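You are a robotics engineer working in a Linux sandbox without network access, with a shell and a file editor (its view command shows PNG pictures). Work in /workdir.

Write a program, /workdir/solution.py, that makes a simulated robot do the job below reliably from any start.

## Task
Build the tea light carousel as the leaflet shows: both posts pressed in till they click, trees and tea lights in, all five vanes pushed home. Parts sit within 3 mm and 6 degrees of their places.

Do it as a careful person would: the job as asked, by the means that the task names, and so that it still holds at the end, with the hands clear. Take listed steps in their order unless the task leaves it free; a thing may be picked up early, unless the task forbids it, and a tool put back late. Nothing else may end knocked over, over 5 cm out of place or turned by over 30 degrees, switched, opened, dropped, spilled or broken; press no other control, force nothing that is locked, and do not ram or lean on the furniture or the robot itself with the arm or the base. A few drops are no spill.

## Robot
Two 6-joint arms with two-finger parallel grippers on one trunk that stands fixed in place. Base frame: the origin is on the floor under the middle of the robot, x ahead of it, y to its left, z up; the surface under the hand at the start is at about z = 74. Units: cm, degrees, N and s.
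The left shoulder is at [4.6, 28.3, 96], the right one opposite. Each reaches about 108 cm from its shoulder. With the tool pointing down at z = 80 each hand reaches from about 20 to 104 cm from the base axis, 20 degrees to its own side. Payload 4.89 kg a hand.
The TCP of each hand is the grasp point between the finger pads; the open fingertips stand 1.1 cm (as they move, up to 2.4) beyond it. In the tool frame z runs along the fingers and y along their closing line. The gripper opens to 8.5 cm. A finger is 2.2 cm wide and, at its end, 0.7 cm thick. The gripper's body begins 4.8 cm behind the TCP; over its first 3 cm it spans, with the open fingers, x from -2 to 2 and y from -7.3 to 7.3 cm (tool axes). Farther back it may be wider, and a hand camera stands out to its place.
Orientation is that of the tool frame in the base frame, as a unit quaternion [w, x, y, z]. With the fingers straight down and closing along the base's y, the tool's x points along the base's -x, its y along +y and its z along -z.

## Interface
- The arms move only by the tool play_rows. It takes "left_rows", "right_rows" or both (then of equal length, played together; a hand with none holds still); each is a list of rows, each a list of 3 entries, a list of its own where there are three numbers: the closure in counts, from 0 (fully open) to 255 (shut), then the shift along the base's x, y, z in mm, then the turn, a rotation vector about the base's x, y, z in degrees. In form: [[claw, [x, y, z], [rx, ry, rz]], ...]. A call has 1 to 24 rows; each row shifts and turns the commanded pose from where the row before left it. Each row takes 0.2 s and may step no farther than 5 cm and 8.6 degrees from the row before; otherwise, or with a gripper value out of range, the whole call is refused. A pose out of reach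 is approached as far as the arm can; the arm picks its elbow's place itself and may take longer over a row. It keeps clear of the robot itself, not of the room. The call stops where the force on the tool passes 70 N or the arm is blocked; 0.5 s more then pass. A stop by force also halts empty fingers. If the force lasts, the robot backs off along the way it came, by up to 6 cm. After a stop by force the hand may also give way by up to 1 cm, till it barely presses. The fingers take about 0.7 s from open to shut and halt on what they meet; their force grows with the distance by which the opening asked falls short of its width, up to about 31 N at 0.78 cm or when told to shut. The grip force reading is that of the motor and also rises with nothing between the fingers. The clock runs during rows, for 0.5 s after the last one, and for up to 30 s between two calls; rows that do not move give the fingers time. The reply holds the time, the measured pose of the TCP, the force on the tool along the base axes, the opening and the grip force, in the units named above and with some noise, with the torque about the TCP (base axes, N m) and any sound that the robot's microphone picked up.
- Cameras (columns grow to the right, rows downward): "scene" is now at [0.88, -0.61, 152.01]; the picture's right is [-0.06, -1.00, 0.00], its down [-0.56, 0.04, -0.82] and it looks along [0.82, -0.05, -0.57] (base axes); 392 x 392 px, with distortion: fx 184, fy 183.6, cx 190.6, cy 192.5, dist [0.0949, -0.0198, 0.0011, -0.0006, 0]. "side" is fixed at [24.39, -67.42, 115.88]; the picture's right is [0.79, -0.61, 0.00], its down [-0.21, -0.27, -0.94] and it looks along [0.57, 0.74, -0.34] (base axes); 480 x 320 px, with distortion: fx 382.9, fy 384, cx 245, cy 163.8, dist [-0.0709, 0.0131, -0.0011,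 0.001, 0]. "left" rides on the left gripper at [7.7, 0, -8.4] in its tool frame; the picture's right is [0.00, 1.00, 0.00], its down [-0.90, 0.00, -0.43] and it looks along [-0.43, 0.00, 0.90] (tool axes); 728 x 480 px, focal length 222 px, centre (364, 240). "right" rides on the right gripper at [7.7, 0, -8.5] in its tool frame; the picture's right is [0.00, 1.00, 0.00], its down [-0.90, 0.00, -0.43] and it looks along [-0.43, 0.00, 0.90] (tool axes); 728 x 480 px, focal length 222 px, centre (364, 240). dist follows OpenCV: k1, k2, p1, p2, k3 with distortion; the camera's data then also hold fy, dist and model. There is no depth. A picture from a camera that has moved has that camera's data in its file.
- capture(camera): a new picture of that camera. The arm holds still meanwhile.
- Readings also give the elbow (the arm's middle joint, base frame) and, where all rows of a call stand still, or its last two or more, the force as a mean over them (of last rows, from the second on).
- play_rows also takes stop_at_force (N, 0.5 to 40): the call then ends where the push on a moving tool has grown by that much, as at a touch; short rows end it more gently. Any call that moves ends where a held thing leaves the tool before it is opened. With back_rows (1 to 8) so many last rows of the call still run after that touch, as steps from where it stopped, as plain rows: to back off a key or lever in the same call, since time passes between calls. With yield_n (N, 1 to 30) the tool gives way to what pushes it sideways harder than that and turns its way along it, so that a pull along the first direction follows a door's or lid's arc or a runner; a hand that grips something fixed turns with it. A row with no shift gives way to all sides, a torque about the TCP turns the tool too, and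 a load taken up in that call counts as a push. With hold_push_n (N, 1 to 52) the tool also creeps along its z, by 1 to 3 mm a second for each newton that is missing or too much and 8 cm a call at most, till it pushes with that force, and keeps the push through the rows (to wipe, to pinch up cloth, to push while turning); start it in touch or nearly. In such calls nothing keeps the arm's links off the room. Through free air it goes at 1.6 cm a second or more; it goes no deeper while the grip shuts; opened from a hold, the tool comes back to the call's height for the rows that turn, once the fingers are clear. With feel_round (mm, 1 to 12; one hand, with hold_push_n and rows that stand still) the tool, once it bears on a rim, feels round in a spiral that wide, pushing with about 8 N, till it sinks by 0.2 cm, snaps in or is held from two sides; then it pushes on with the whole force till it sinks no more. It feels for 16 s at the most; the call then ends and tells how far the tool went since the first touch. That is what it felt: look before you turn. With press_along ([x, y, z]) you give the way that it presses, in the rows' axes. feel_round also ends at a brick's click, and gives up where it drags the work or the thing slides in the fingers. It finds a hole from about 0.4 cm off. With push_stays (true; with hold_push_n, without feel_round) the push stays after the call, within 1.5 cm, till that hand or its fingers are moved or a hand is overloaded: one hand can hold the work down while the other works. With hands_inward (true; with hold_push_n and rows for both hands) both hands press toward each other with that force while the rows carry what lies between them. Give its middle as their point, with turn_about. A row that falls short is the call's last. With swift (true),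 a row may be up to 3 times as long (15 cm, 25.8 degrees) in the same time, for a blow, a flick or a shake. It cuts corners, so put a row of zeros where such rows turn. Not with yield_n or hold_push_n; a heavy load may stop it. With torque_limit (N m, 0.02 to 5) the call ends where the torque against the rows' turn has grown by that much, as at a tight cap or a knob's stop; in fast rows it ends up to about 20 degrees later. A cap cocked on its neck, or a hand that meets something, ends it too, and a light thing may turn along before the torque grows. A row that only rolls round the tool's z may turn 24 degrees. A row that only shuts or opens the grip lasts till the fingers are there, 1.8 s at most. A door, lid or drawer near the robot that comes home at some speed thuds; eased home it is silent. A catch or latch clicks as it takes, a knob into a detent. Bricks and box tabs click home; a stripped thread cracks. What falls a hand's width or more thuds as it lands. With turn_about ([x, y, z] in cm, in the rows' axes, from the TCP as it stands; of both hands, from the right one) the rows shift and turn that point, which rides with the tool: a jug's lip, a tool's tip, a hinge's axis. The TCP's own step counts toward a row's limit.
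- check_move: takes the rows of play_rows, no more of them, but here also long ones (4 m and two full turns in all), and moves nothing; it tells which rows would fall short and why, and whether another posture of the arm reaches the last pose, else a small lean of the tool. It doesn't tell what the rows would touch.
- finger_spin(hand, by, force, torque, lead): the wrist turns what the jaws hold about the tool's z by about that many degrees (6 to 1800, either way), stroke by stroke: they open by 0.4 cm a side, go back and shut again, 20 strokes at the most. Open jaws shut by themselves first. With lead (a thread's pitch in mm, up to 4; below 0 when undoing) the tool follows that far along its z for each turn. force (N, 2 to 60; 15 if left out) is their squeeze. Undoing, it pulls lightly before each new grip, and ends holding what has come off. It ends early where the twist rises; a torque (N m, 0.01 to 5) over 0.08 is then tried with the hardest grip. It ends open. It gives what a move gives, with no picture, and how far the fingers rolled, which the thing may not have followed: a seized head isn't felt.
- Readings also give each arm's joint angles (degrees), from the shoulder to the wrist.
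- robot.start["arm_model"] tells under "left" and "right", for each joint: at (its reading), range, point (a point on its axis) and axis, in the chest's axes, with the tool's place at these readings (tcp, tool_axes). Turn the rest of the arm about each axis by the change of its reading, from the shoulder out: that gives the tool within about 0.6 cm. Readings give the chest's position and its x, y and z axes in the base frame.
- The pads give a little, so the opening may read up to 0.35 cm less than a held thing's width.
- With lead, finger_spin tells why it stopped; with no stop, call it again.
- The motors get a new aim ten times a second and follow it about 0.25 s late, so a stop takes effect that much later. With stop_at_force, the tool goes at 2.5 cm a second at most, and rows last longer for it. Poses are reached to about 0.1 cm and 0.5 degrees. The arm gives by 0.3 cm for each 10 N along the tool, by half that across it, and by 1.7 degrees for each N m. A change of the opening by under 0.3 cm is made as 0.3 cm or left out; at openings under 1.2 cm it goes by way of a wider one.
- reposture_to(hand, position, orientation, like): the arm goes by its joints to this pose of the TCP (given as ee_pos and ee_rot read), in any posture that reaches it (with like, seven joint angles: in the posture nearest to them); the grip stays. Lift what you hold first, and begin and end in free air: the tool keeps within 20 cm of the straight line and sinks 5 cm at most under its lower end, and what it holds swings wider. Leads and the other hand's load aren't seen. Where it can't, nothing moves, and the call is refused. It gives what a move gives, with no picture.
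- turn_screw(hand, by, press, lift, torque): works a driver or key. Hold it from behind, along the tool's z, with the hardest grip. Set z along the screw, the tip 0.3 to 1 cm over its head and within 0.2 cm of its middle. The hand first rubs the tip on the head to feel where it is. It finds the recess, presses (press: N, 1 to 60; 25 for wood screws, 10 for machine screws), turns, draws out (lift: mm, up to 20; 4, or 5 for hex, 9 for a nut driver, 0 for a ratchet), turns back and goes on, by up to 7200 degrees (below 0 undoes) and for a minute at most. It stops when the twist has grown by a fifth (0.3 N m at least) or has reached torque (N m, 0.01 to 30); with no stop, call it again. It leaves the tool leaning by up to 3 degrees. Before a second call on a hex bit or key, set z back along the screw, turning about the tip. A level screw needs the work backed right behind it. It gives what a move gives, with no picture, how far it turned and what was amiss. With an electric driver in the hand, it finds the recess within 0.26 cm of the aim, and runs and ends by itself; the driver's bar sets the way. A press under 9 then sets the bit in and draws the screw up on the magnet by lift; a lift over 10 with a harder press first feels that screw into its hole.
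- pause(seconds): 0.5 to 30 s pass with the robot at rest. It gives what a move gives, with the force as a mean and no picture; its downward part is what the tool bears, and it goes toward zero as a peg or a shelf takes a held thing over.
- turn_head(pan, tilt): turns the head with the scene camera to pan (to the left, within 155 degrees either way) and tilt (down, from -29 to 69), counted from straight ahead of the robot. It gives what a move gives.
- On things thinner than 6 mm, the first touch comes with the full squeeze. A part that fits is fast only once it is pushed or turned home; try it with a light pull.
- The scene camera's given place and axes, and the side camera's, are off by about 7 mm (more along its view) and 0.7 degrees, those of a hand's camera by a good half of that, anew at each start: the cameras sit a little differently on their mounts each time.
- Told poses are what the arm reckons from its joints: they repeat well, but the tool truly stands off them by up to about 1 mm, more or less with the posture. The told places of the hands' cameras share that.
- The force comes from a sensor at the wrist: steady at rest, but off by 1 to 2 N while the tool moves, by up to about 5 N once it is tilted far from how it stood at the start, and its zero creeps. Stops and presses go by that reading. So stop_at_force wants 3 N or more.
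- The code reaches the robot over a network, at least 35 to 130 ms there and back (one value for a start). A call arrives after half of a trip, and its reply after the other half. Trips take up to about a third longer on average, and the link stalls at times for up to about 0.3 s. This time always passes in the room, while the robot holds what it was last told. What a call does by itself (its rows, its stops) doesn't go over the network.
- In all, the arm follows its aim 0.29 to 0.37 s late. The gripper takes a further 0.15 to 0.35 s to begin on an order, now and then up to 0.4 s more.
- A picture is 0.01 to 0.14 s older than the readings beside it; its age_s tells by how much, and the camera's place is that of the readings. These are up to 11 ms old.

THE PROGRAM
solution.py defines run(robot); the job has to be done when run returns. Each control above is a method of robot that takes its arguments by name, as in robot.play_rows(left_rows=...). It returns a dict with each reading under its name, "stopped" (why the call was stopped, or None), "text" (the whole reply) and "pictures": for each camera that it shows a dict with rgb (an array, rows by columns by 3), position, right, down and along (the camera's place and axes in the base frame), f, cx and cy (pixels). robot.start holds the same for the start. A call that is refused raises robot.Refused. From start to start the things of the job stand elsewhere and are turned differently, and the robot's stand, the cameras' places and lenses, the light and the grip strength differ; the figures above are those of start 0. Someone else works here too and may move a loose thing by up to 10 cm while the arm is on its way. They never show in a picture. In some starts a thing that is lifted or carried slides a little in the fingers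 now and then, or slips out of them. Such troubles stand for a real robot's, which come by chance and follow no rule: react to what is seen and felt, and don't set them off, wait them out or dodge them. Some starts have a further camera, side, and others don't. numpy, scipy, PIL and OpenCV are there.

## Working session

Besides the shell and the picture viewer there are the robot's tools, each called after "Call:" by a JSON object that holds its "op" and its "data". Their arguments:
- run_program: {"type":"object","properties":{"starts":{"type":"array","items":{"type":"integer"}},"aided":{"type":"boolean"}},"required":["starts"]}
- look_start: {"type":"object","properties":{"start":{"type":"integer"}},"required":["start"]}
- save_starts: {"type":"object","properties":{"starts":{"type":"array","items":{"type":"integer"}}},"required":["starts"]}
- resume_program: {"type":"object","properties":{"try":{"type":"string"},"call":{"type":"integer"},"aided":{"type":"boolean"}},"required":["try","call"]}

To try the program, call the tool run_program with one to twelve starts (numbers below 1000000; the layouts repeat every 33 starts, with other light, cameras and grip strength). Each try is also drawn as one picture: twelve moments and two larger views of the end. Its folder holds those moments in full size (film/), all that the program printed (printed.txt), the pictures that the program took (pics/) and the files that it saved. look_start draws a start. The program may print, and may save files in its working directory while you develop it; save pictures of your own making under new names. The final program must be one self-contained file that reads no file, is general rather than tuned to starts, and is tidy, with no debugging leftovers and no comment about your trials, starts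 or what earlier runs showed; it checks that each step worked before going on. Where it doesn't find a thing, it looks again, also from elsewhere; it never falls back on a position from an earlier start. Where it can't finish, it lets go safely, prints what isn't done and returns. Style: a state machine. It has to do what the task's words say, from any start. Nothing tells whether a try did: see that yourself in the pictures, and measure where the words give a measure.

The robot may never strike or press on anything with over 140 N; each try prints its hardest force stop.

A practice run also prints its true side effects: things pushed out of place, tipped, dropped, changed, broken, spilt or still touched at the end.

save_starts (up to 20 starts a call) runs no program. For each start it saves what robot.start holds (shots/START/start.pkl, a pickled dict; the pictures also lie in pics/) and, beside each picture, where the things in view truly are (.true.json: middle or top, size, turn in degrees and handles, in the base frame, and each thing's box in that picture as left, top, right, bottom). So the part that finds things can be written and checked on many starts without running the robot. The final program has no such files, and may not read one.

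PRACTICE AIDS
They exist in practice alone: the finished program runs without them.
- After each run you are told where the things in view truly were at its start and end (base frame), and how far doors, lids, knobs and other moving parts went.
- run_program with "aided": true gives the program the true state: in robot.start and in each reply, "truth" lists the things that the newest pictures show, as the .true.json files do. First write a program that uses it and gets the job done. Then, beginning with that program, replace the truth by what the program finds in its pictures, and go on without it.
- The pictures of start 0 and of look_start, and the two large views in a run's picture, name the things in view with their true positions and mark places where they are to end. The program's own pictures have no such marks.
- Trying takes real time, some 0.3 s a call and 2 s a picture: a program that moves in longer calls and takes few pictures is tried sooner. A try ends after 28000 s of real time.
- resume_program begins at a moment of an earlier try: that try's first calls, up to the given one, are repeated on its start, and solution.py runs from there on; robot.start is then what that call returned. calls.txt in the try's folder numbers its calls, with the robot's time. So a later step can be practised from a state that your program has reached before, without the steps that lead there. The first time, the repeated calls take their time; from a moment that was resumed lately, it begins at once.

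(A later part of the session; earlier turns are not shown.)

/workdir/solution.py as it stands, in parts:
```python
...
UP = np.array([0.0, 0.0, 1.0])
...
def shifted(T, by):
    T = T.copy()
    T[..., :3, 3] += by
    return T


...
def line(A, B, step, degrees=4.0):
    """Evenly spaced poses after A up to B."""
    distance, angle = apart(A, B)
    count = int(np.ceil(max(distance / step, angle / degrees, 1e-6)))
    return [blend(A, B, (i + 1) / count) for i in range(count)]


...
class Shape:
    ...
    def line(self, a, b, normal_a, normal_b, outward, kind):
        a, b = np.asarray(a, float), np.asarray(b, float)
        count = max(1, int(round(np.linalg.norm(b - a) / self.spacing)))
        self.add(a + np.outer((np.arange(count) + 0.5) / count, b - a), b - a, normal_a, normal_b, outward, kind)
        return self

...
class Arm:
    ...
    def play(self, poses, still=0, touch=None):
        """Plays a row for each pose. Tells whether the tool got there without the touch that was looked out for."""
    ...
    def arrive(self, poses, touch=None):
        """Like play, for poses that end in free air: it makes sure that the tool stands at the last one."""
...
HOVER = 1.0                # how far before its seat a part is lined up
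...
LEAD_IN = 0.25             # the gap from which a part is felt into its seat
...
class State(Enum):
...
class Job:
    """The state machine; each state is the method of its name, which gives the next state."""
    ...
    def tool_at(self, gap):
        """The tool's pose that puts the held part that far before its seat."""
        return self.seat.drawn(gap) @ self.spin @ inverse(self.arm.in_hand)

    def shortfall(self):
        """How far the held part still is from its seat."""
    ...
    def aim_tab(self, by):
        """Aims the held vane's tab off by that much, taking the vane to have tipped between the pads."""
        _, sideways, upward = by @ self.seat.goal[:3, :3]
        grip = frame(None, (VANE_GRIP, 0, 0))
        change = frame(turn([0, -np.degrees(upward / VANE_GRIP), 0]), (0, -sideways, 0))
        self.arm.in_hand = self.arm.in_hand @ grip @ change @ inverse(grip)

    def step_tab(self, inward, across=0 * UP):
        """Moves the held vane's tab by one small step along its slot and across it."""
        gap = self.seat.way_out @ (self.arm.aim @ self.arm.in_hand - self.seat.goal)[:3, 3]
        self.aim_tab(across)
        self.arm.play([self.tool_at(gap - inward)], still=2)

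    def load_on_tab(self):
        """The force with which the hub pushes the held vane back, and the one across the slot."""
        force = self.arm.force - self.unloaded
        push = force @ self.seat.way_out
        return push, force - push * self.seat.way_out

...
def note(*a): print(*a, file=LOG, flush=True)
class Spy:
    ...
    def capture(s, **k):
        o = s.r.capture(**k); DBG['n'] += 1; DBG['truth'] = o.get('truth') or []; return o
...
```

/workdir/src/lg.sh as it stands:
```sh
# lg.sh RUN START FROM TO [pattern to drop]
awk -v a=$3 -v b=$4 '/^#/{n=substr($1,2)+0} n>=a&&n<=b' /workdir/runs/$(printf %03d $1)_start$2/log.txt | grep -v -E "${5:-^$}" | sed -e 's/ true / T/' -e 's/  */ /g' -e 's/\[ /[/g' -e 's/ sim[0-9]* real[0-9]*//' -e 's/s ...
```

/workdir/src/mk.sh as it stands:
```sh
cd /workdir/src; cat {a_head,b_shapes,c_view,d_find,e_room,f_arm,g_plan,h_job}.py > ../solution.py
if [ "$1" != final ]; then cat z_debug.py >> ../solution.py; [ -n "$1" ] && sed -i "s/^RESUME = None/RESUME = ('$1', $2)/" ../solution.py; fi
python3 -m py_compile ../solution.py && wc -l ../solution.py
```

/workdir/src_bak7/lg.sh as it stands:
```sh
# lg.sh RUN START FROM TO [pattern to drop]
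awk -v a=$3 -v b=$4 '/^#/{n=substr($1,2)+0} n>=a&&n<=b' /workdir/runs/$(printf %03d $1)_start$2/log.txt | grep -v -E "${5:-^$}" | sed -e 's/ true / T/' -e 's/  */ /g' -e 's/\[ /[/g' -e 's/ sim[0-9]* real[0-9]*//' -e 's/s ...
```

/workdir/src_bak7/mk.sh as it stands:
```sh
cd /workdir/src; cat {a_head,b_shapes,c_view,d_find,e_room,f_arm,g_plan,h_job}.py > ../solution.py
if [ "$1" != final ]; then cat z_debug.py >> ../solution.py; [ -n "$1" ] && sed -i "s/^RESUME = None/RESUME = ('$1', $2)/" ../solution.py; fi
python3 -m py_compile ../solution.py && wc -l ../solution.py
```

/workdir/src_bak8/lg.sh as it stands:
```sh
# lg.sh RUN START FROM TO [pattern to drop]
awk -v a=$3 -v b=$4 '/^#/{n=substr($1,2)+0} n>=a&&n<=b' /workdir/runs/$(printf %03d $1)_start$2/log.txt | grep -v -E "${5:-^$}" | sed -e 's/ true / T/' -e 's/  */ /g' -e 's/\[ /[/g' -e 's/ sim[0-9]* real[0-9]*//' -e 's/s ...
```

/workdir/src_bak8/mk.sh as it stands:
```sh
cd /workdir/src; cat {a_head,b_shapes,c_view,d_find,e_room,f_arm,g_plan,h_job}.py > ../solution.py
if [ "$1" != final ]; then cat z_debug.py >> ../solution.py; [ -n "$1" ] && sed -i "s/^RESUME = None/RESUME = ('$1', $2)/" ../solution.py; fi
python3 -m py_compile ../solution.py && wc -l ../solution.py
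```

```bash
cd /workdir/src; cat b_shapes.py
```

```text
# --------------------------------------------------------------------------- shapes

OUTLINE, CREASE, HOLE, PAINT = range(4)
WOOD, WHITE, RED, GREEN, YELLOW, BROWN, BLUE, DULL, UNSEEN = range(9)


class Shape:
    """A rigid thing: edges that a camera can find, solids that hide them, and blocks to keep clear of.

    Each edge sample holds its point, tangent, the normals of its two faces, the way out of the
    material, and its kind.
    """

    def __init__(self, spacing, is_round=False):
        self.spacing, self.is_round = spacing, is_round
        self.edges = np.zeros((0, 16))
        self.cones = []
        self.lathes = []
        self.prisms = []
        self.blocks = np.zeros((0, 7))
        self.reach = 0.0

    def add(self, points, tangents, normal_a, normal_b, outward, kind):
        columns = np.broadcast_arrays(points, unit(tangents), normal_a, normal_b, unit(outward))
        self.edges = np.vstack([self.edges, np.hstack(columns + (np.full((len(points), 1), kind),))])
        self.reach = max(self.reach, 2 * np.linalg.norm(points, axis=1).max())

    def ring(self, centre, radius, normal_a, normal_b, kind):
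        """A level circle; the normals are given as (radial, up)."""
        phi = np.linspace(0, 2 * np.pi, max(24, int(2 * np.pi * radius / self.spacing)), endpoint=False)
        out = np.stack([np.cos(phi), np.sin(phi), 0 * phi], 1)
        a, b = (n[0] * out + n[1] * UP for n in (normal_a, normal_b))
        self.add(np.asarray(centre) + radius * out, np.cross(UP, out), a, b, -out if kind == HOLE else a + b, kind)
        return self

    def hole(self, centre, radius, facing=1):
        return self.ring(centre, radius, (0, facing), (0, facing), HOLE)

    def line(self, a, b, normal_a, normal_b, outward, kind):
        a, b = np.asarray(a, float), np.asarray(b, float)
        count = max(1, int(round(np.linalg.norm(b - a) / self.spacing)))
        self.add(a + np.outer((np.arange(count) + 0.5) / count, b - a), b - a, normal_a, normal_b, outward, kind)
        return self

    def lathe(self, profile, at=(0.0, 0.0), creases=(), plain=()):
        """A turned solid with the given (radius, height) profile, listed from the bottom up."""
        profile = np.array([(0, profile[0][1])] + list(profile) + [(0, profile[-1][1])], float)
        steps = np.diff(profile, axis=0)
        normals = unit(np.stack([steps[:, 1], -steps[:, 0]], 1))
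        for i, (radius, z) in enumerate(profile[1:-1]):
            convex = steps[i, 0] * steps[i + 1, 1] - steps[i, 1] * steps[i + 1, 0] > 0
            if radius > 0.1 and i not in plain and (convex or i in creases):
                self.ring((*at, z), radius, normals[i], normals[i + 1], CREASE if i in creases else OUTLINE)
        for a, b, normal in zip(profile[:-1], profile[1:], normals):
            if b[1] - a[1] > 0.15:
                count = max(1, int(round(np.linalg.norm(b - a) / self.spacing)))
                for s in (np.arange(count) + 0.5) / count:
                    self.cones.append((*at, *(a + s * (b - a)), *normal))
        self.lathes.append((np.array(at), profile[1:-1, 1] + 1e-6 * np.arange(len(profile) - 2), profile[1:-1, 0]))
        self.reach = max(self.reach, 2 * (np.linalg.norm(profile, axis=1).max() + np.linalg.norm(at)))
        return self

    def prism(self, corners, bottom, top, top_kind=OUTLINE):
        """An upright solid over a polygon that is listed counter-clockwise."""
        corners = np.array(corners, float)
        for a, b in zip(corners, np.roll(corners, -1, 0)):
            side = unit([b[1] - a[1], a[0] - b[0], 0])
            self.line((*a, top), (*b, top), side, UP, side + UP, top_kind)
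            self.line((*a, bottom), (*b, bottom), side, -UP, side - UP, OUTLINE)
        self.prisms.append((corners, bottom, top))
        return self

    def block(self, bottom, top, radius=0.0, half=(0.0, 0.0), at=(0.0, 0.0)):
        """An upright box with rounded corners; with no half sizes, a cylinder."""
        self.blocks = np.vstack([self.blocks, [*at, (bottom + top) / 2, *half, (top - bottom) / 2, radius]])
        return self

    def distance(self, points):
        """Signed distance of points from the blocks."""
        gap = np.abs(points[..., None, :] - self.blocks[:, :3]) - self.blocks[:, 3:6]
        side = np.hypot(np.maximum(gap[..., 0], 0), np.maximum(gap[..., 1], 0)) - self.blocks[:, 6]
        side += np.minimum(np.maximum(gap[..., 0], gap[..., 1]), 0)
        outside = np.hypot(np.maximum(side, 0), np.maximum(gap[..., 2], 0))
        return (outside + np.minimum(np.maximum(side, gap[..., 2]), 0)).min(-1)

    @cached_property
    def balls(self):
        """Balls (x, y, z, radius) that together stand for the blocks."""
        balls = []
        for x, y, z, hx, hy, hz, radius in self.blocks:
            r = min(max(radius, min(hx, hy)), hz, 1.0)
            spans = [np.linspace(-h, h, 1 + int(np.ceil(2 * h / 0.9))) for h in np.maximum([hx + radius - r, hy + radius - r, hz - r], 0)]
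            if radius > r:
                phi = np.linspace(0, 2 * np.pi, int(6 * radius) + 4, endpoint=False)
                spots = [(k * (radius - r) * np.cos(a), k * (radius - r) * np.sin(a)) for a in phi for k in (1, 0.5)[:1 + (radius > 2.2)]]
            else:
                spots = [(a, b) for a in spans[0] for b in spans[1]]
            balls += [(x + a, y + b, z + c, r) for a, b in spots for c in spans[2]]
        return np.array(balls)

    def contains(self, points, skin=0.03):
        x, y, z = np.moveaxis(points, -1, 0)
        inside = np.zeros(x.shape, bool)
        for at, heights, radii in self.lathes:
            level = (z > heights[0] + skin) & (z < heights[-1] - skin)
            inside[level] |= np.hypot(x[level] - at[0], y[level] - at[1]) < np.interp(z[level], heights, radii) - skin
        for corners, bottom, top in self.prisms:
            level = (z > bottom + skin) & (z < top - skin)
            u, v = x[level], y[level]
            odd = np.zeros(u.shape, bool)
            for a, b in zip(corners, np.roll(corners, -1, 0)):
                if a[1] != b[1]:
                    odd ^= ((a[1] > v) != (b[1] > v)) & (u < a[0] + (v - a[1]) * (b[0] - a[0]) / (b[1] - a[1]))
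            inside[level] |= odd
        return inside

    def seen_from(self, eye):
        """Points, tangents, outward directions and kinds of the edges in sight of eye."""
        e = self.edges
        sight = unit(eye - e[:, :3])
        a, b, kind = np.sum(e[:, 6:9] * sight, 1), np.sum(e[:, 9:12] * sight, 1), e[:, 15]
        contour = (a > 0) != (b > 0)
        keep = np.where(kind >= HOLE, a > np.where(kind == HOLE, 0.42, 0.08), contour | ((kind == CREASE) & (np.minimum(a, b) > 0)))
        found = [np.column_stack([e[:, :6], e[:, 12:15], np.where(contour & (kind == CREASE), OUTLINE, kind)])[keep]]
        if self.cones:
            x, y, radius, z, n_out, n_up = np.array(self.cones).T
            cosine = (radius - n_up * (eye[2] - z) / n_out) / np.maximum(np.hypot(eye[0] - x, eye[1] - y), 1e-6)
            for sign in (-1, 1):
                phi = np.arctan2(eye[1] - y, eye[0] - x) + sign * np.arccos(np.clip(cosine, -1, 1))
                c, s = np.cos(phi), np.sin(phi)
                found.append(np.column_stack([x + radius * c, y + radius * s, z, -n_up * c, -n_up * s, n_out,
                                              n_out * c, n_out * s, n_up, 0 * z + OUTLINE])[np.abs(cosine) < 0.95])
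        found = np.vstack(found)
        steps = 0.12 * 1.12 ** np.arange(44)
        rays = found[:, None, :3] + steps[steps < self.reach, None] * unit(eye - found[:, :3])[:, None]
        found = found[~self.contains(rays).any(1)]
        return found[:, :3], found[:, 3:6], found[:, 6:9], found[:, 9].astype(int)


# Sizes of the kit, in cm. A part's origin lies on its axis, at its lowest point unless noted.
MAT_HALF = np.array([16.0, 36.0])
BOARD_RIM = 1.0            # bare wood round the mat
MAT_RISE = 0.87            # the board's mat above the table
RACK_RISE = 1.35           # the brown racks above the mat
BASE_RISE = 2.0            # the base's top above the mat
POST_SPAN, CUP_SPAN, TREE_SPAN = 7.2, 6.9, 2.9
BEARING_TOP, CUP_FLOOR, CUP_RIM = 1.0, 0.15, 0.4
PIN, DISC, BOSS = 0.9, 0.77, 2.27
TREE_PEG, POST_PEG, POST_SHOULDER, POST_LENGTH = 0.7, 1.2, 12.2, 13.4
BRIDGE_THICKNESS = 1.0
SPINDLE_LENGTH, SPINDLE_FOOT = 15.0, 1.81
HUB_RADIUS, HUB_HEIGHT, HUB_BORE = 2.6, 2.0, 1.3
SLOT_HEIGHT, SLOT_SLANT, SLOT_DEPTH = 1.0, 30.0, 1.33
VANE_LENGTH, TAB = 8.2, 1.45
VANE_SAG = frame(turn([0, 2.2, -3.0]), (0, 0.04, 0.03))    # how a vane hangs in the play of its slot


def base_shape():
    """Origin in the middle of the top face; x runs through the cups and y through the post holes."""
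    shape = Shape(0.08).lathe([(0.89, 0), (0.89, BEARING_TOP)], creases=(1,)).hole((0, 0, BEARING_TOP), 0.3)
    shape.block(-BASE_RISE, 0, 9.3).block(0, BEARING_TOP, 0.9)
    for sign in (-1, 1):
        shape.spacing = 0.08
        shape.hole((0, sign * POST_SPAN, 0), 0.485)
        shape.spacing = 0.4
        shape.lathe([(2.09, 0), (2.09, CUP_RIM)], at=(sign * CUP_SPAN, 0)).block(0, CUP_RIM, 2.1, at=(sign * CUP_SPAN, 0))
    return shape


def turntable_shape():
    """Origin in the middle of the disc's underside; x runs through the trees' holes."""
    shape = Shape(0.2).lathe([(0.25, -PIN), (0.25, 0), (4.19, 0), (4.19, DISC - 0.06), (4.13, DISC)], plain=(0,))
    shape.spacing = 0.1
    shape.lathe([(1.075, DISC), (1.075, BOSS)], creases=(0, 1)).hole((0, 0, BOSS), 0.5)
    shape.hole((TREE_SPAN, 0, DISC), 0.385).hole((-TREE_SPAN, 0, DISC), 0.385)
    return shape.block(-PIN, 0, 0.25).block(0, DISC, 4.2).block(DISC, BOSS, 1.08)


def tree_shape():
    shape = Shape(0.1, True).lathe([(0.35, 0), (0.35, TREE_PEG), (1.08, TREE_PEG), (1.08, 1.63), (0.82, 1.92), (0.95, 2.07),
                                    (0.78, 3.0), (0.62, 3.25), (0.67, 3.4), (0.56, 3.95), (0.03, 5.19)])
    return shape.block(0, TREE_PEG, 0.35).block(TREE_PEG, 2.4, 1.08).block(2.4, 4.0, 0.85).block(4.0, 5.2, 0.5)


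def light_shape():
    """The cup mirrors its surroundings, so only its rim and the wax are looked for."""
    shape = Shape(0.12, True).ring((0, 0, 1.5), 1.9, (0, 1), (0, 1), PAINT)
    return shape.block(0, 1.55, 1.9).block(1.55, 2.2, 0.1)


def post_shape():
    shape = Shape(0.15, True).lathe([(0.35, 0), (0.45, 0.12), (0.45, POST_PEG), (0.87, POST_PEG), (0.87, 2.05), (0.6, 2.5),
                                     (0.69, 2.8), (0.69, 11.2), (0.6, 11.4), (0.78, 11.9), (0.78, POST_SHOULDER),
                                     (0.47, POST_SHOULDER), (0.47, 13.1), (0.3, POST_LENGTH)])
    return shape.block(0, POST_LENGTH, 0.47).block(POST_PEG, 2.4, 0.88).block(2.4, POST_SHOULDER, 0.76)


def bridge_shape():
    """x runs along the bar."""
    shape = Shape(0.2).prism([(-8.7, -1.3), (8.7, -1.3), (8.7, 1.3), (-8.7, 1.3)], 0, BRIDGE_THICKNESS)
    shape.spacing = 0.08
    for x, radius in ((-POST_SPAN, 0.5), (0, 0.58), (POST_SPAN, 0.5)):
        shape.hole((x, 0, BRIDGE_THICKNESS), radius)
    return shape.block(0, BRIDGE_THICKNESS, half=(8.7, 1.3))


def spindle_shape():
    top = SPINDLE_LENGTH
    return Shape(0.15, True).lathe([(0.38, 0), (0.48, 0.12), (0.48, top - 0.12), (0.38, top)]).block(0, top, 0.5)


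END_FOR_END = frame(turn([180, 0, 0]), SPINDLE_LENGTH * UP)


def slot_frame(index):
    """A slot's mouth in the hub's frame: x points outward and z is the normal of the vane that it takes."""
    return yawed(72 * index) @ frame(turn([SLOT_SLANT, 0, 0]), (HUB_RADIUS, 0, SLOT_HEIGHT))


def hub_shape():
    r, h = HUB_RADIUS, HUB_HEIGHT
    shape = Shape(0.16).lathe([(r - 0.09, 0), (r, 0.09), (r, h - 0.09), (r - 0.09, h)]).block(0, h, r)
    corners = np.array([(-0.62, -0.16), (0.62, -0.16), (0.62, 0.16), (-0.62, 0.16)])
    for index in range(5):
        slot = slot_frame(index)
        for a, b in zip(corners, np.roll(corners, -1, 0)):
            count = int(np.linalg.norm(b - a) / 0.07)
            flat = a + np.outer((np.arange(count) + 0.5) / count, b - a)
            points = carry(slot, np.column_stack([0 * flat[:, 0], flat]))
            points -= np.outer(r - np.sqrt(2 * r * r - np.sum(points[:, :2] ** 2, 1)), slot[:3, 0])
            normal = unit(points * [1, 1, 0])
            inward = slot[:3, :3] @ [0, a[1] - b[1], b[0] - a[0]]
            shape.add(points, np.gradient(points, axis=0), normal, normal, inward, HOLE)
    return shape


def vane_shape():
    """Origin in the middle of the tab's end; x runs along the blade."""
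    half = [(0, 0.47), (0.2, 0.6), (TAB, 0.6), (TAB, 0.93), (TAB + 0.25, 1.18), (4.47, 1.8), (7.95, 1.79), (VANE_LENGTH, 1.59)]
    shape = Shape(0.12).prism([(x, -y) for x, y in half] + half[::-1], -0.15, 0.15)
    shape.line((6.6, -1.5, 0.15), (6.6, 1.5, 0.15), UP, UP, (1, 0, 0), PAINT)
    shape.block(-0.15, 0.15, half=(0.75, 0.6), at=(0.75, 0)).block(-0.15, 0.15, half=(0.75, 1.4), at=(2.2, 0))
    return shape.block(-0.15, 0.15, half=(2.62, 1.8), at=(5.58, 0))


SHAPES = {"board": Shape(1.0).block(-MAT_RISE, 0, half=MAT_HALF + BOARD_RIM),
          "base": base_shape(), "turntable": turntable_shape(), "tree": tree_shape(), "light": light_shape(),
          "post": post_shape(), "bridge": bridge_shape(), "spindle": spindle_shape(), "hub": hub_shape(),
          "vane": vane_shape()}


# --------------------------------------------------------------------------- the gripper

PAD_HALF = 1.1


def fingertip(width):
    """How far the fingertips stand beyond the TCP."""
    return np.sqrt(5.75 ** 2 - (width / 2 - 0.57) ** 2) - 3.32


def gripper_bars(width):
    """One half of the gripper as bars: two (y, z) ends, half the width along x and half the thickness."""
    y, tip = width / 2, fingertip(width)
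    knuckle = (5.4 + 0.1 * width, -6.1 - 0.3 * width)
    return [((y + 0.37, tip), (y + 0.37, tip - 3.8), PAD_HALF, 0.37),
            ((y + 0.55, tip - 1.0), (y + 1.15, tip - 4.6), 1.0, 0.45),
            ((y + 0.3, tip - 4.5), (y + 3.1, tip - 5.2), 1.0, 0.65),
            ((y + 0.9, tip - 3.9), (1.32, -7.75), 1.9, 0.65),
            ((y + 2.4, tip - 4.5), knuckle, 1.4, 0.75),
            ((1.3, -5.1), (1.3, -9.0), 1.8, 1.3)]


def gripper_balls(width):
    """Balls (x, y, z, radius) in the tool frame that stand for the hand with its camera; the pads' corners come first."""
    balls = [(x, side * (width / 2 + y), fingertip(width), 0) for x in (-PAD_HALF, PAD_HALF) for y in (0, 0.72) for side in (-1, 1)]
    for a, b, half, thick in gripper_bars(width):
        a, b = np.array(a), np.array(b)
        a = a + unit(b - a) * min(thick, 0.6)
        for s in np.linspace(0, 1, 1 + int(np.linalg.norm(b - a) / (1.9 * thick))):
            y, z = a + s * (b - a)
            for x in np.linspace(-1, 1, 2 + (half > 2.2 * thick)) * (half - 0.8 * thick):
                balls += [(x, y, z, thick), (x, -y, z, thick)]
    balls += [(0, 0, z, 4.0) for z in (-11.0, -13.5, -16.0, -18.5)] + [(0, 0, -21.0, 4.3), (0, 0, -24.5, 5.2)]
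    balls += [(0, y, -8.6, 2.0) for y in (-3.8, 3.8)] + [(5.4, 0, -11.0, 1.4), (-4.0, 0, -11.5, 1.2)]
    balls += [(8.25 + 0.9 * x, y, -9.55 + 0.43 * x, 1.55) for x in (-1.0, 1.0) for y in (-1.0, 1.0)]
    return np.array(balls)


def behind_gripper(eye, points, width, margin=0.12):
    """Which points the gripper hides from eye, all in the tool frame."""
    hidden = np.zeros(len(points), bool)
    for a, b, half, thick in gripper_bars(width):
        for side in (-1, 1):
            a3, b3 = np.array([0, side * a[0], a[1]]), np.array([0, side * b[0], b[1]])
            along = unit(b3 - a3)
            axes = np.array([[1, 0, 0], np.cross(along, [1, 0, 0]), along])
            size = np.array([half, thick, np.linalg.norm(b3 - a3) / 2]) + margin
            start, way = axes @ (eye - (a3 + b3) / 2), (points - eye) @ axes.T + 1e-9
            enter, leave = (-np.sign(way) * size - start) / way, (np.sign(way) * size - start) / way
            hidden |= enter.max(1) < np.minimum(leave.min(1), 1)
    return hidden
```

```bash
cd /workdir/src; cat t_rad.py; python3 t_rad.py 52 30 | head -40; python3 t_tab.py 52 19 27 28 30 31 52
```

```text
import pickle,sys,numpy as np
D=pickle.load(open('/workdir/runs/%03d_start%s/dbg.pkl'%(int(sys.argv[1]),sys.argv[2]),'rb'))
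hi=int(sys.argv[3]) if len(sys.argv)>3 else 9999
seen=set();names={}
for f in D['fits']:
    n=max(v[0] for v in f['views'])
    if n in seen or n>hi or f['state'] in('FIND','PICK','IDENTIFY'): continue
    T=f['truth']; hub=[t for t in T if t['name'].endswith('hub')]
    if not hub or hub[0]['centre'][2]<90: continue
    seen.add(n); h=np.array(hub[0]['centre']); row={}
    for t in T:
        if 'vane' in t['name'] and t['centre'][2]>90:
            d=np.array(t['centre'])-h
            row[round(np.degrees(np.arctan2(d[1],d[0]))-hub[0]['yaw']+360+0)%360]=(np.linalg.norm(d),d[2])
    print(n,f['state'][:5],'t%s'%hub[0]['tilt'],' '.join('%d:%.2f/%.1f'%(k,*row[k]) for k in sorted(row)))
345 ALIGN t0 
354 CHECK t0 
358 AIM t0 
372 ALIGN t0 1:7.75/-0.1
404 CHECK t4 1:5.34/-0.5
408 AIM t4 1:5.34/-0.5
421 ALIGN t4 1:5.34/-0.5 73:7.58/-0.1
451 CHECK t5 73:5.33/-0.3 359:5.42/-0.7
455 AIM t5 73:5.33/-0.3 359:5.42/-0.7
468 ALIGN t5 73:5.34/-0.4 144:7.67/0.3 359:5.42/-0.7
497 CHECK t6 71:5.46/-0.7 144:5.38/-0.1 359:5.57/-0.5
501 AIM t6 71:5.46/-0.7 144:5.38/-0.1 359:5.57/-0.5
515 ALIGN t6 71:5.46/-0.7 144:5.38/-0.1 216:7.56/0.7 359:5.47/-0.5
523 ALIGN t6 70:5.37/-0.7 144:5.25/-0.3 216:7.56/0.7 359:5.56/-0.4
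552 ALIGN t5 70:5.40/-0.6 144:5.40/-0.5 215:7.62/0.4 359:5.56/-0.1
593 CHECK t5 71:5.48/-0.8 144:5.42/-0.6 216:5.33/0.1 359:5.54/-0.3
597 GAUGE t5 71:5.48/-0.8 144:5.42/-0.6 216:5.33/0.1 359:5.54/-0.3
601 AIM t5 71:5.48/-0.8 144:5.42/-0.6 216:5.33/0.1 359:5.54/-0.3
614 ALIGN t5 71:5.48/-0.8 144:5.42/-0.6 216:5.39/0.1 289:7.62/0.6 359:5.54/-0.3
622 ALIGN t5 70:5.56/-0.7 142:5.64/-0.6 214:5.33/0.0 287:7.76/0.6 359:5.58/-0.1
667 CHECK t5 215:5.41/-0.3 287:5.35/-0.6 358:5.93/-0.6
671 INSPE t5 215:5.41/-0.3 287:5.35/-0.6 358:5.93/-0.6
676 INSPE t5 215:5.41/-0.3 287:5.35/-0.6 358:5.93/-0.6
680 INSPE t5 215:5.41/-0.3 287:5.35/-0.6 358:5.93/-0.6
684 INSPE t5 215:5.41/-0.3 287:5.35/-0.6 358:5.93/-0.6
688 INSPE t5 215:5.41/-0.3 287:5.35/-0.6 358:5.93/-0.6
692 INSPE t5 215:5.41/-0.3 287:5.35/-0.6 358:5.93/-0.6
743 GAUGE t5 215:5.41/-0.3 286:5.38/-0.6 358:5.78/-0.5
764 GAUGE t5 215:5.41/-0.3 288:5.44/-0.6 359:5.71/-0.4
768 AIM t5 215:5.41/-0.3 288:5.44/-0.6 359:5.71/-0.4
783 ALIGN t5 144:7.77/0.6 215:5.41/-0.3 288:5.44/-0.6 359:5.71/-0.4
815 CHECK t4 143:5.37/0.1 215:5.37/-0.3 287:5.39/-0.6 359:5.74/-0.4
820 AIM t4 143:5.37/0.1 215:5.37/-0.3 287:5.39/-0.6 359:5.74/-0.4
837 CHECK t6 0:5.74/-0.3 144:5.38/0.1 214:5.40/-0.5 287:5.55/-0.7
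START 19
  #374 v0.77 t29.8/29 dy1 h0.49 t1.0/0 dy0 | n7 press1 max2.1 | 1st d0.58 z-0.01 s0.05 | end d0.58 z-0.01 s0.05 F(2.1 -0.7 -0.0) WITH
  #413 v0.79 t29.6/30 dy0 h0.46 t1.4/2 dy0 | n14 press1 max2.0 | 1st d1.43 z0.06 s-0.08 | end d1.43 z0.06 s-0.08 F(2.0 0.4 0.6) TURN
  #458 v0.68 t34.4/33 dy0 h0.63 t4.8/4 dy0 | n6 press1 max2.5 | 1st d0.46 z0.07 s-0.06 | end d0.46 z0.07 s-0.06 F(2.5 -0.8 0.2) WITH
  #468 v0.69 t34.4/33 dy0 h0.62 t4.7/3 dy0 | n20 press6 max2.7 | 1st d0.40 z0.61 s-0.13 | end d1.44 z0.25 s0.05 F(2.5 0.3 0.3) TURN
  #523 v0.73 t34.7/35 dy0 h0.63 t5.5/6 dy0 | n15 press1 max2.2 | 1st d1.49 z0.03 s-0.14 | end d1.49 z0.03 s-0.14 F(2.2 0.2 0.8) TURN
  #570 v0.71 t32.6/33 dy1 h0.64 t5.6/6 dy0 | n5 press1 max2.0 | 1st d0.28 z0.00 s0.01 | end d0.28 z0.00 s0.01 F(2.0 0.6 0.0) WITH
  #579 v0.71 t32.6/33 dy1 h0.54 t5.6/6 dy-1 | n26 press13 max3.7 | 1st d0.07 z0.68 s-0.02 | end d1.34 z0.03 s-0.05 F(2.5 -0.4 0.9) TURN
  #639 v0.73 t30.1/29 dy0 h0.57 t4.3/5 dy0 | n14 press1 max2.3 | 1st d1.45 z0.04 s-0.02 | end d1.45 z0.04 s-0.02 F(2.3 -0.3 -0.3) TURN
START 27
  #367 v0.76 t30.4/30 dy0 h0.58 t0.6/0 dy0 | n17 press1 max2.5 | 1st d1.82 z0.06 s-0.05 | end d1.82 z0.06 s-0.05 F(2.5 0.2 0.7) TURN
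  #418 v0.68 t34.6/33 dy0 h0.72 t4.8/5 dy1 | n16 press0 max1.2 | 1st d1.68 z0.05 s-0.11 | end d1.68 z0.05 s-0.11 F(1.2 0.7 0.7) TURN
  #467 v0.70 t33.8/32 dy1 h0.74 t4.8/5 dy1 | n17 press2 max2.3 | 1st d1.74 z0.05 s0.00 | end d1.74 z0.09 s0.01 F(2.3 0.5 0.4) TURN
  #515 v0.68 t32.7/32 dy0 h0.71 t5.5/6 dy0 | n14 press1 max2.2 | 1st d1.55 z0.09 s-0.04 | end d1.55 z0.09 s-0.04 F(2.2 0.1 -0.0) TURN
  #562 v0.72 t30.5/29 dy0 h0.58 t5.2/6 dy0 | n14 press1 max2.5 | 1st d1.47 z0.06 s-0.07 | end d1.47 z0.06 s-0.07 F(2.5 0.7 -0.1) TURN
START 28
  #401 v0.77 t30.7/29 dy1 h0.56 t0.7/0 dy0 | n5 press1 max2.0 | 1st d0.26 z0.07 s0.00 | end d0.26 z0.07 s0.00 F(2.0 -0.6 -0.3) WITH
  #410 v0.78 t30.3/29 dy1 h0.56 t0.7/1 dy1 | n22 press8 max3.0 | 1st d0.06 z0.67 s-0.07 | end d1.49 z0.21 s-0.15 F(3.0 0.0 0.2) TURN
  #467 v0.69 t35.4/36 dy1 h0.66 t5.4/5 dy1 | n12 press1 max1.6 | 1st d1.14 z0.08 s-0.11 | end d1.14 z0.08 s-0.11 F(1.6 0.3 0.9) TURN
  #509 v0.69 t34.1/33 dy0 h0.69 t4.3/5 dy1 | n5 press1 max2.0 | 1st d0.33 z0.02 s-0.09 | end d0.33 z0.02 s-0.09 F(2.0 -0.6 -0.2) WITH
  #518 v0.70 t34.0/33 dy0 h0.66 t4.3/5 dy1 | n19 press8 max2.4 | 1st d0.08 z0.64 s-0.10 | end d1.07 z0.29 s-0.06 F(1.3 0.0 -0.2) TURN
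  #571 v0.68 t31.1/30 dy-1 h0.66 t5.8/6 dy0 | n13 press1 max1.5 | 1st d1.29 z0.07 s-0.05 | end d1.29 z0.07 s-0.05 F(1.5 0.1 -0.1) TURN
  #615 v0.75 t29.9/29 dy0 h0.59 t5.7/6 dy0 | n14 press1 max2.3 | 1st d1.39 z0.11 s-0.08 | end d1.39 z0.11 s-0.08 F(2.3 0.4 -0.3) TURN
START 30
  #372 v0.83 t31.1/32 dy0 h0.51 t1.2/0 dy1 | n16 press1 max1.5 | 1st d1.69 z0.02 s-0.03 | end d1.69 z0.02 s-0.03 F(1.5 0.6 0.6) TURN
  #421 v0.76 t34.8/37 dy1 h0.72 t4.6/4 dy2 | n14 press1 max1.6 | 1st d1.50 z0.01 s-0.11 | end d1.50 z0.01 s-0.11 F(1.6 0.5 0.3) TURN
  #468 v0.76 t34.2/34 dy0 h0.69 t5.2/5 dy1 | n14 press1 max2.8 | 1st d1.53 z0.01 s-0.04 | end d1.53 z0.01 s-0.04 F(2.8 -0.0 0.2) TURN
  #515 v0.76 t33.0/32 dy0 h0.69 t5.7/6 dy1 | n4 press1 max2.4 | 1st d0.18 z0.08 s-0.02 | end d0.18 z0.08 s-0.02 F(2.4 0.5 0.0) WITH
  #523 v0.76 t32.5/32 dy0 h0.69 t5.7/6 dy1 | n25 press20 max3.4 | 1st d0.11 z0.69 s-0.08 | end d0.13 z-0.53 s-0.13 F(2.2 -0.4 0.8) WITH
  #552 v0.81 t33.5/33 dy0 h0.53 t5.7/5 dy2 | n26 press11 max2.3 | 1st d0.11 z0.42 s0.13 | end d1.41 z-0.01 s0.10 F(2.1 0.2 1.0) TURN
  #614 v0.77 t29.7/30 dy0 h0.67 t5.1/5 dy0 | n4 press1 max1.6 | 1st d0.17 z0.08 s-0.02 | end d0.17 z0.08 s-0.02 F(1.6 -0.7 0.3) WITH
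  #622 v0.77 t29.4/29 dy1 h0.71 t5.1/5 dy-1 | n32 press15 max3.4 | 1st d0.18 z0.65 s-0.14 | end d1.70 z0.11 s-0.10 F(3.4 -0.2 0.5) TURN THUD
  #783 v0.85 t28.0/152 dy0 h0.70 t5.1/5 dy0 | n16 press1 max2.6 | 1st d1.73 z0.00 s-0.12 | end d1.73 z0.00 s-0.12 F(2.6 -0.0 -0.1) TURN
START 31
START 52
  #379 v0.77 t30.9/32 dy0 h0.67 t0.8/0 dy1 | n17 press1 max2.2 | 1st d1.82 z0.06 s0.07 | end d1.82 z0.06 s0.07 F(2.2 -0.6 0.2) TURN
  #428 v0.80 t34.0/35 dy0 h0.73 t4.0/4 dy1 | n16 press1 max2.1 | 1st d1.72 z0.04 s-0.03 | end d1.72 z0.04 s-0.03 F(2.1 0.3 0.8) TURN
  #476 v0.79 t34.0/35 dy0 h0.74 t4.7/5 dy1 | n15 press1 max1.8 | 1st d1.67 z0.08 s-0.02 | end d1.67 z0.08 s-0.02 F(1.8 -0.2 -0.5) TURN
  #524 v0.80 t32.5/33 dy0 h0.71 t5.8/6 dy0 | n14 press1 max1.3 | 1st d1.43 z0.11 s0.04 | end d1.43 z0.11 s0.04 F(1.3 -0.3 -0.3) TURN
  #570 v0.79 t29.2/31 dy1 h0.68 t5.6/6 dy0 | n4 press1 max1.5 | 1st d0.24 z0.06 s-0.03 | end d0.24 z0.06 s-0.03 F(1.5 0.2 0.5) WITH
  #578 v0.80 t28.9/31 dy0 h0.68 t5.6/6 dy-3 | n27 press20 max3.0 | 1st d0.17 z0.69 s-0.10 | end d0.21 z-0.40 s-0.08 F(2.2 -0.2 0.6) WITH
  #609 v0.82 t30.2/32 dy0 h0.67 t5.5/4 dy-2 | n24 press13 max3.5 | 1st d0.12 z0.47 s0.10 | end d1.09 z-0.11 s0.11 F(1.5 -0.3 0.2) TURN
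```

```bash
cd /workdir/src; cp -r /workdir/src /workdir/src_bak10; grep -h "T#" ../runs/052_start{19,27,28,30,52}/log.txt | python3 -c "
import sys,re,numpy as np
R=np.array([[float(x) for x in re.findall(r'-?\d+\.?\d*',l)] for l in sys.stdin])
f=R[R[:,1]<0.0]
print(len(f),f[:,4:].mean(0),f[:,4:].std(0),np.abs(f[:,4:]).max(0))
f=R[(R[:,1]>0.7)&(R[:,4]<1.2)]
print(len(f),f[:,4:].mean(0),f[:,4:].std(0),np.percentile(f[:,4],[50,75,90,97]))
"; bash lg.sh 52 30 597 667 'NOTHING' 110 | head -90
```

```text
59 [ 0.05084746 -0.04745763  0.02881356] [0.26449368 0.30273103 0.22326609] [0.8 1.2 0.5]
151 [ 0.31125828 -0.02119205  0.08543046] [0.35313976 0.3276667  0.3632811 ] [0.2 0.6 0.8 1. ]
#597 CHOOSE  plan right vane [89.63 -24.4 75.87] -> [84.46 -0.69 93.58] cost 0.8 pitch 6
#597 AIM  f199 best base+3 v[599, 601] s0.76 [83.84 0.09 76.49] t0.1 y0 d[-0.05 -0.04 0.04] r0.1 T[83.9 0. 76.
 f200 best hub+4 v[599, 601] s0.72 [83.75 0.36 93.46] t5.4 y87 d[0.02 0.02 -0.03] r0.3 T[83.8 0.3 93.4] t5 y14
 f201 best hub v[599, 601] s0.60 [83.75 0.36 93.44] t5.1 y86 d[-0. 0. -0.02] r0.5 T[83.8 0.3 93.4] t5 y14.0
#601 FIND  f202 settle vane v[603, 605] s0.88 [89.65 -24.43 75.73] t1.4 y0 d[0.02 -0.03 -0.14] r1.4 T[89.7 -24
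#605 PICK  f203 fit vane v[607] s0.86 [89.61 -24.43 75.81] t1.1 y0 d[-0.04 0. 0.08] r0.4 T[89.7 -24.5 75.7] t0
 f204 fit vane v[603, 605, 607] s0.87 [89.65 -24.43 75.73] t1.4 y0 d[-0. 0. 0.] r0.1 T[89.7 -24.5 75.7] t0 y0.
 f205 fit vane v[611] s0.72 [89.64 -24.42 78.23] t1.4 y1 d[0.04 -0.02 0.03] r0.3 T[89.7 -24.5 78.2] t1 y1.0
#611 TRANSPORT #612 ALIGN  f206 fit vane v[614] s0.77 [87.81 -5.99 94.06] t29.7 y-58 d[-0. -0.01 -0.02] r0.1 T
 f207 best hub v[614] s0.67 [83.74 0.35 93.44] t5.1 y86 d[-0.01 -0.01 -0. ] r0.0 T[83.8 0.3 93.4] t5 y14.0
 target [87.33 -6.89 95.74] way [0.54 -0.84 0.09]
#614 FIND_SLOT  #615 r 5 [87.44, -7.14, 95.73] [0.05, 0.21, -0.36] w 3.6 
 T#616 d-0.15 z0.05 s0.00 F(0.1 -0.5 -0.2)
 T#617 d-0.03 z0.06 s-0.05 F(-0.0 -0.6 -0.1)
 T#618 d0.06 z0.06 s0.01 F(0.3 -0.8 0.2)
 T#619 d0.17 z0.08 s-0.02 F(1.6 -0.7 0.3)
#619 WITHDRAW  #620 r 11 [87.86, -7.64, 95.8] [-0.69, 0.13, -0.61] w 3.6 
 !!! MISS vane
#620 ALIGN  f208 fit vane v[622] s0.77 [87.77 -6.09 94.08] t29.4 y-57 d[-0. -0.01 -0.02] r0.1 T[87.9 -6.2 94. 
 f209 best hub v[622] s0.71 [83.64 0.35 93.44] t5.1 y87 d[-0.11 -0.01 -0. ] r0.0 T[83.7 0.3 93.4] t5 y16.0
 target [87.23 -6.89 95.74] way [0.54 -0.84 0.09]
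#622 FIND_SLOT  #623 r 6 [87.61, -7.17, 95.97] [-0.21, 0.34, -0.32] w 3.6 
 T#624 d-0.19 z0.60 s-0.05 F(0.2 -0.0 -0.3)
 T#625 d-0.06 z0.61 s-0.08 F(0.0 -0.0 -0.1)
 T#626 d0.07 z0.61 s-0.13 F(0.5 -0.6 0.2)
 T#627 d0.18 z0.65 s-0.14 F(2.1 -0.8 0.2)
 T#628 d0.19 z0.65 s-0.14 F(2.4 -0.8 0.3)
 #629 r 3 [87.33, -6.83, 95.87] [0.15, -1.55, -0.24] w 3.6 heard: thud, thud
 T#629 d0.14 z0.55 s-0.12 F(1.8 -0.7 -0.1)
 T#630 d0.12 z0.51 s-0.12 F(0.9 -0.3 0.1)
 T#631 d0.18 z0.49 s-0.16 F(2.3 -0.3 0.3)
 T#632 d0.15 z0.47 s-0.11 F(1.7 -0.6 -0.1)
 T#633 d0.21 z0.39 s-0.13 F(2.4 -0.3 0.3)
 T#634 d0.15 z0.30 s-0.13 F(1.8 -0.4 0.5)
 T#635 d0.12 z0.26 s-0.12 F(1.1 -0.1 0.6)
 T#636 d0.21 z0.30 s-0.16 F(2.4 0.0 0.4)
 T#637 d0.22 z0.22 s-0.12 F(3.0 -0.7 0.5)
 T#638 d0.18 z0.20 s-0.09 F(2.0 -1.3 0.5)
 T#639 d0.17 z0.08 s-0.12 F(2.0 -0.6 0.5)
 T#640 d0.16 z0.08 s-0.13 F(1.6 -0.6 0.4)
 T#641 d0.15 z0.00 s-0.12 F(0.2 -0.7 0.3)
 T#642 d0.29 z0.01 s-0.17 F(0.5 -0.7 0.2)
 T#643 d0.44 z0.02 s-0.19 F(0.3 -0.5 -0.0)
#643 EASE_IN  T#644 d0.53 z-0.00 s-0.13 F(0.2 -0.4 -0.0)
 T#645 d0.64 z0.02 s-0.15 F(-0.1 -0.2 -0.0)
 T#646 d0.80 z0.04 s-0.20 F(-0.0 -0.3 -0.4)
 T#647 d0.87 z0.04 s-0.12 F(-0.1 -0.3 -0.6)
 T#648 d0.97 z-0.02 s-0.18 F(1.5 -0.2 0.6)
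 T#649 d1.13 z-0.03 s-0.19 F(0.1 -0.1 0.6)
 T#650 d1.19 z-0.00 s-0.14 F(0.8 -0.5 0.8)
 T#651 d1.34 z0.01 s-0.16 F(0.3 -0.2 0.5)
 T#652 d1.49 z0.01 s-0.16 F(1.4 0.2 1.3)
 T#653 d1.49 z0.05 s-0.15 F(0.5 0.2 0.2)
 T#654 d1.56 z0.06 s-0.14 F(1.1 0.1 0.2)
 T#655 d1.70 z0.11 s-0.10 F(3.4 -0.2 0.5)
#655 TURN_HUB  #656 r 20 [90.01, -2.92, 95.03] [-0.54, 0.12, -0.16] w 3.6 
 #657 r 3 [89.91, -2.9, 95.04] [-0.5, 0.12, -0.41] w 3.6 
 #658 r 3 [89.82, -2.91, 95.05] [-0.01, -0.01, -0.35] w 3.6 
 #659 r 3 [89.73, -2.82, 95.08] [1.0, -0.27, 0.31] w 3.6 
 #660 r 3 [89.9, -2.91, 95.11] [-0.9, 0.0, -0.2] w 3.6 
#660 RELEASE #663 CHECK  f210 best base+3 v[665, 667] s0.62 [83.87 0.13 76.48] t0.1 y-0 d[0.02 0.04 -0. ] r0.3
 f211 best hub+5 v[665, 667] s0.50 [83.95 0.01 93.44] t3.4 y124 d[0.09 -0.12 0. ] r3.6 T[84. 0. 93.4] t5 y53.0
 f212 fit vane v[665, 667] s0.78 [88.97 -1.76 92.82] t30.6 y-20 d[0.01 0.09 -0.12] r2.8 T[89. -1.8 92.8] t30 y
 f213 settle vane v[665, 667] s0.78 [88.98 -1.79 92.86] t30.0 y-19 d[0.01 0.07 -0.07] r4.3 T[89. -1.8 92.8] t3
#667 CHOOSE  plan right vane [88.96 -1.86 92.93] -> [85.15 -0.42 93.37] cost 0.8 pitch 6
#667 INSPECT  f214 best base+3 v[669, 671] s0.79 [83.85 0.13 76.4 ] t0.1 y0 d[-0.01 0. -0.08] r0.3 
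 f215 best turntable+2 v[669, 671] s0.78 [83.91 0.09 78.59] t0.5 y94 d[0.05 0.01 -0.04] r1.0 T[83.9 0. 78.6] t
 f216 fit tree v[669, 671] s0.84 [84.1 -2.77 80.59] t1.0 y94 d[-0.02 0.03 0.01] r0.5 T[84.1 -2.8 80.5] t0 y-16
 f217 fit tree v[669, 671] s0.84 [83.67 2.96 80.58] t0.9 y94 d[-0. -0.02 0.01] r0.4 T[83.7 2.9 80.5] t0 y-151.
 f218 fit light v[669, 671] s0.62 [76.84 0.21 78.14] t0.1 y0 d[-0.11 0.12 -0. ] r0.0 T[77. 0.1 77.7] t0 y89.0
 f219 fit light v[669, 671] s0.68 [90.84 0.1 78.16] t0.1 y0 d[0.09 -0.07 -0. ] r0.0 T[90.7 0. 77.7] t0 y142.0
 f220 best base+3 v[673, 676] s0.29 [83.48 1.23 76.65] t0.1 y-3 d[-0.37 1.1 0.24] r3.6 T[83.9 0. 76.4] t0 y-90
 f221 best hub+5 v[673, 676] s0.45 [83.94 0.09 93.45] t4.4 y125 d[-0. 0.07 0.09] r1.4 T[84. 0. 93.4] t5 y53.0
 f222 best vane v[673, 676] s0.17 [80.35 5.79 93.98] t30.7 y120 d[-0.58 1.26 0.4 ] r5.4 T[83.4 7.5 89.3] t10 y
 f223 best vane v[673, 676] s0.19 [78.92 -1.48 93.44] t26.5 y-163 d[0.14 -0.08 -0.15] r2.2 T[83.8 -5.4 93.1] t
 f224 best vane v[673, 676] s0.73 [83.73 -5.3 93.16] t25.4 y-93 d[-0.01 -0.04 0.03] r0.9 T[83.8 -5.4 93.1] t26
 f225 best vane v[673, 676] s0.74 [88.98 -1.72 92.85] t32.0 y-20 d[0.02 -0. 0.01] r1.5 T[89. -1.8 92.8] t30 y-
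 f226 best vane v[673, 676] s0.85 [87.56 4.71 92.83] t34.1 y51 d[0.35 0.38 -0.29] r2.8 T[87.7 4.6 92.8] t35 y5
 f227 fit hub v[673, 676] s0.47 [83.88 0.1 93.45] t4.4 y125 d[-0.06 0.01 0. ] r0.0 T[84. 0. 93.4] t5 y53.0
 f228 best vane v[673, 676] s0.17 [80.34 5.78 93.99] t30.7 y120 d[-0.53 1.25 0.41] r5.4 T[83.4 7.5 89.3] t10 y
 f229 best vane v[673, 676] s0.18 [78.91 -1.5 93.43] t26.5 y-163 d[0.18 -0.11 -0.16] r2.5 T[83.8 -5.4 93.1] t2
 f230 best vane v[673, 676] s0.73 [83.73 -5.31 93.17] t25.5 y-92 d[0.04 -0.05 0.04] r0.9 T[83.8 -5.4 93.1] t26
 f231 best vane v[673, 676] s0.74 [88.97 -1.72 92.85] t32.0 y-20 d[0.08 -0.01 0.01] r1.5 T[89. -1.8 92.8] t30 
 f232 best vane v[673, 676] s0.85 [87.56 4.71 92.83] t34.1 y50 d[0.4 0.37 -0.29] r2.8 T[87.7 4.6 92.8] t35 y50
 f233 fit hub v[673, 676] s0.48 [83.88 0.1 93.45] t4.4 y125 d[-0. 0. -0.] r0.0 T[84. 0. 93.4] t5 y53.0
 f234 best base+3 v[678, 680] s0.75 [83.82 0.15 76.41] t0.1 y0 d[-0.03 0.02 0. ] r0.1 T[83.9 0. 76.4] t0 y-90.
 f235 best hub+5 v[678, 680] s0.48 [83.95 0.09 93.41] t5.0 y125 d[0.1 -0.03 -0.04] r0.6 T[84. 0. 93.4] t5 y53.
 f236 fit vane v[678, 680] s0.25 [81. 4.73 93.67] t34.0 y122 d[0.04 0.19 0.09] r1.9 T[83.4 7.5 89.3] t10 y87.0
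 f237 settle vane v[678, 680] s0.24 [80.69 5.85 94.17] t17.3 y111 d[0.26 0.07 0.18] r19.5 T[83.4 7.5 89.3] t10
 f238 best base+3 v[682, 684] s0.64 [83.84 0.14 76.37] t0.1 y-0 d[0.02 -0.01 -0.04] r0.3 T[83.9 0. 76.4] t0 y-
```

```bash
cd /workdir/runs; for d in 04[4-9]_* 05[0-2]_*; do [ -f $d/log.txt ] && awk -v d=$d '/^#/{st=$2} /plan /{k=$3} /thud/{s=s" "st":"k"@"$1} /MISS/{m[$3]++} END{x=""; for(i in m)x=x" "i m[i]; print d, x, "|", s}' $d/log.txt; done; tail -qn 3 04[4-9]_*/printed.txt 05[0-2]_*/printed.txt | grep -c "is built"
```

```text
044_start0  tree2 | 
044_start1  turntable22 | 
044_start22  | 
044_start23  vane3 hub2 turntable2 bridge2 tree5 | 
044_start5  vane7 tree2 | 
044_start9  light6 tree2 | 
045_start1  spindle1 tree13 post2 | 
045_start10  light1 vane11 | 
045_start11  tree2 post2 |  TURN_HUB:vane@#694
045_start22  | 
045_start7  | 
045_start8  turntable2 tree12 | 
046_start11  | 
047_start12  vane2 tree1 | 
047_start13  spindle10 vane16 turntable2 bridge2 post8 | 
047_start14  vane20 | 
047_start15  light22 vane1 | 
047_start7  vane8 bridge1 tree2 post1 | 
047_start8  spindle2 tree1 | 
048_start16  vane3 turntable1 post2 | 
048_start17  spindle5 vane1 tree1 | 
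048_start18  spindle15 hub2 | 
048_start19  light1 vane5 hub1 |  RELEASE:vane@#694
048_start20  light1 | 
048_start21  light17 vane3 hub2 tree1 | 
049_start19  | 
050_start19  | 
051_start19  vane11 | 
051_start25  spindle1 vane1 tree2 post1 | 
051_start26  | 
051_start27  | 
051_start28  light26 spindle1 vane6 |  SURVEY:vane@#933
051_start29  vane1 | 
052_start19  vane3 | 
052_start27  | 
052_start28  light3 spindle1 vane2 | 
052_start30  vane3 |  FIND_SLOT:vane@#629
052_start31  turntable4 | 
052_start52  vane2 | 
23
```

```bash
cd /workdir/src; cat > x11.py <<'EOF'

def radii(j):
    j.arm.robot.capture(camera=j.arm.hand); T = DBG['truth']; hub = [t for t in T if t['name'].endswith('hub')]
    if not hub: return 'no hub'
    h = np.array(hub[0]['centre']); row = {}
    for t in T:
        if 'vane' in t['name'] and t['centre'][2] > 90:
            d = np.array(t['centre']) - h; row[round(np.degrees(np.arctan2(d[1], d[0]))) % 360] = (np.linalg.norm(d), d[2])
    b = [t for t in T if t['name'].endswith('base')]
    return 'hub %s t%s y%s base %s | ' % (h, hub[0]['tilt'], hub[0]['yaw'], (b[0]['centre'], b[0]['tilt']) if b else '') + ' '.join('%d:%.2f/%.1f' % (k, *row[k]) for k in sorted(row))
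def _find_slot(s):
    arm, seat = s.arm, s.seat; in0 = arm.in_hand.copy()
    for height, aside, forces in TESTS:
        arm.in_hand = in0.copy(); note('TEST', height, aside)
        s.aim_tab(height * UP + aside * np.cross(UP, seat.way_out))
        hover, lead_in = (s.tool_at(seat.depth + gap) for gap in (HOVER, LEAD_IN))
        arm.arrive(line(arm.aim, hover, 0.5) + line(hover, lead_in, 0.4)); arm.play([], still=6); s.unloaded = arm.force
        note('   R', radii(s))
        for F in forces:
            for _ in range(30):
                if s.load_on_tab()[0] > F or seat.depth - s.shortfall() > 0.8: break
                s.step_tab(0.04)
            note('   R', F, radii(s))
            for _ in range(2):
                arm.play([], still=12); note('   R hold %.2f' % s.load_on_tab()[0], radii(s))
        clear = s.tool_at(seat.depth + LEAD_IN)
        arm.arrive(line(arm.aim, clear, 0.08) + line(clear, shifted(clear, (HOVER - LEAD_IN) * seat.way_out), 0.3))
        note('   R off', radii(s))
    return State.DONE
Job.find_slot = _find_slot
TESTS = [(0.0, 0.3, (0.7, 1.2)), (0.65, -0.1, (0.7, 1.2, 1.7, 2.2, 2.8))]
EOF
bash mk.sh 052_start30 597; cat x11.py >> ../solution.py; sed -n '595,600p' ../runs/052_start30/calls.txt | cut -c1-150
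```

```text
2476 ../solution.py
595 1170.4 s capture
596 1173.8 s play_rows
597 1173.8 s capture
598 1184.3 s play_rows
599 1184.3 s capture
600 1188.2 s play_rows
```

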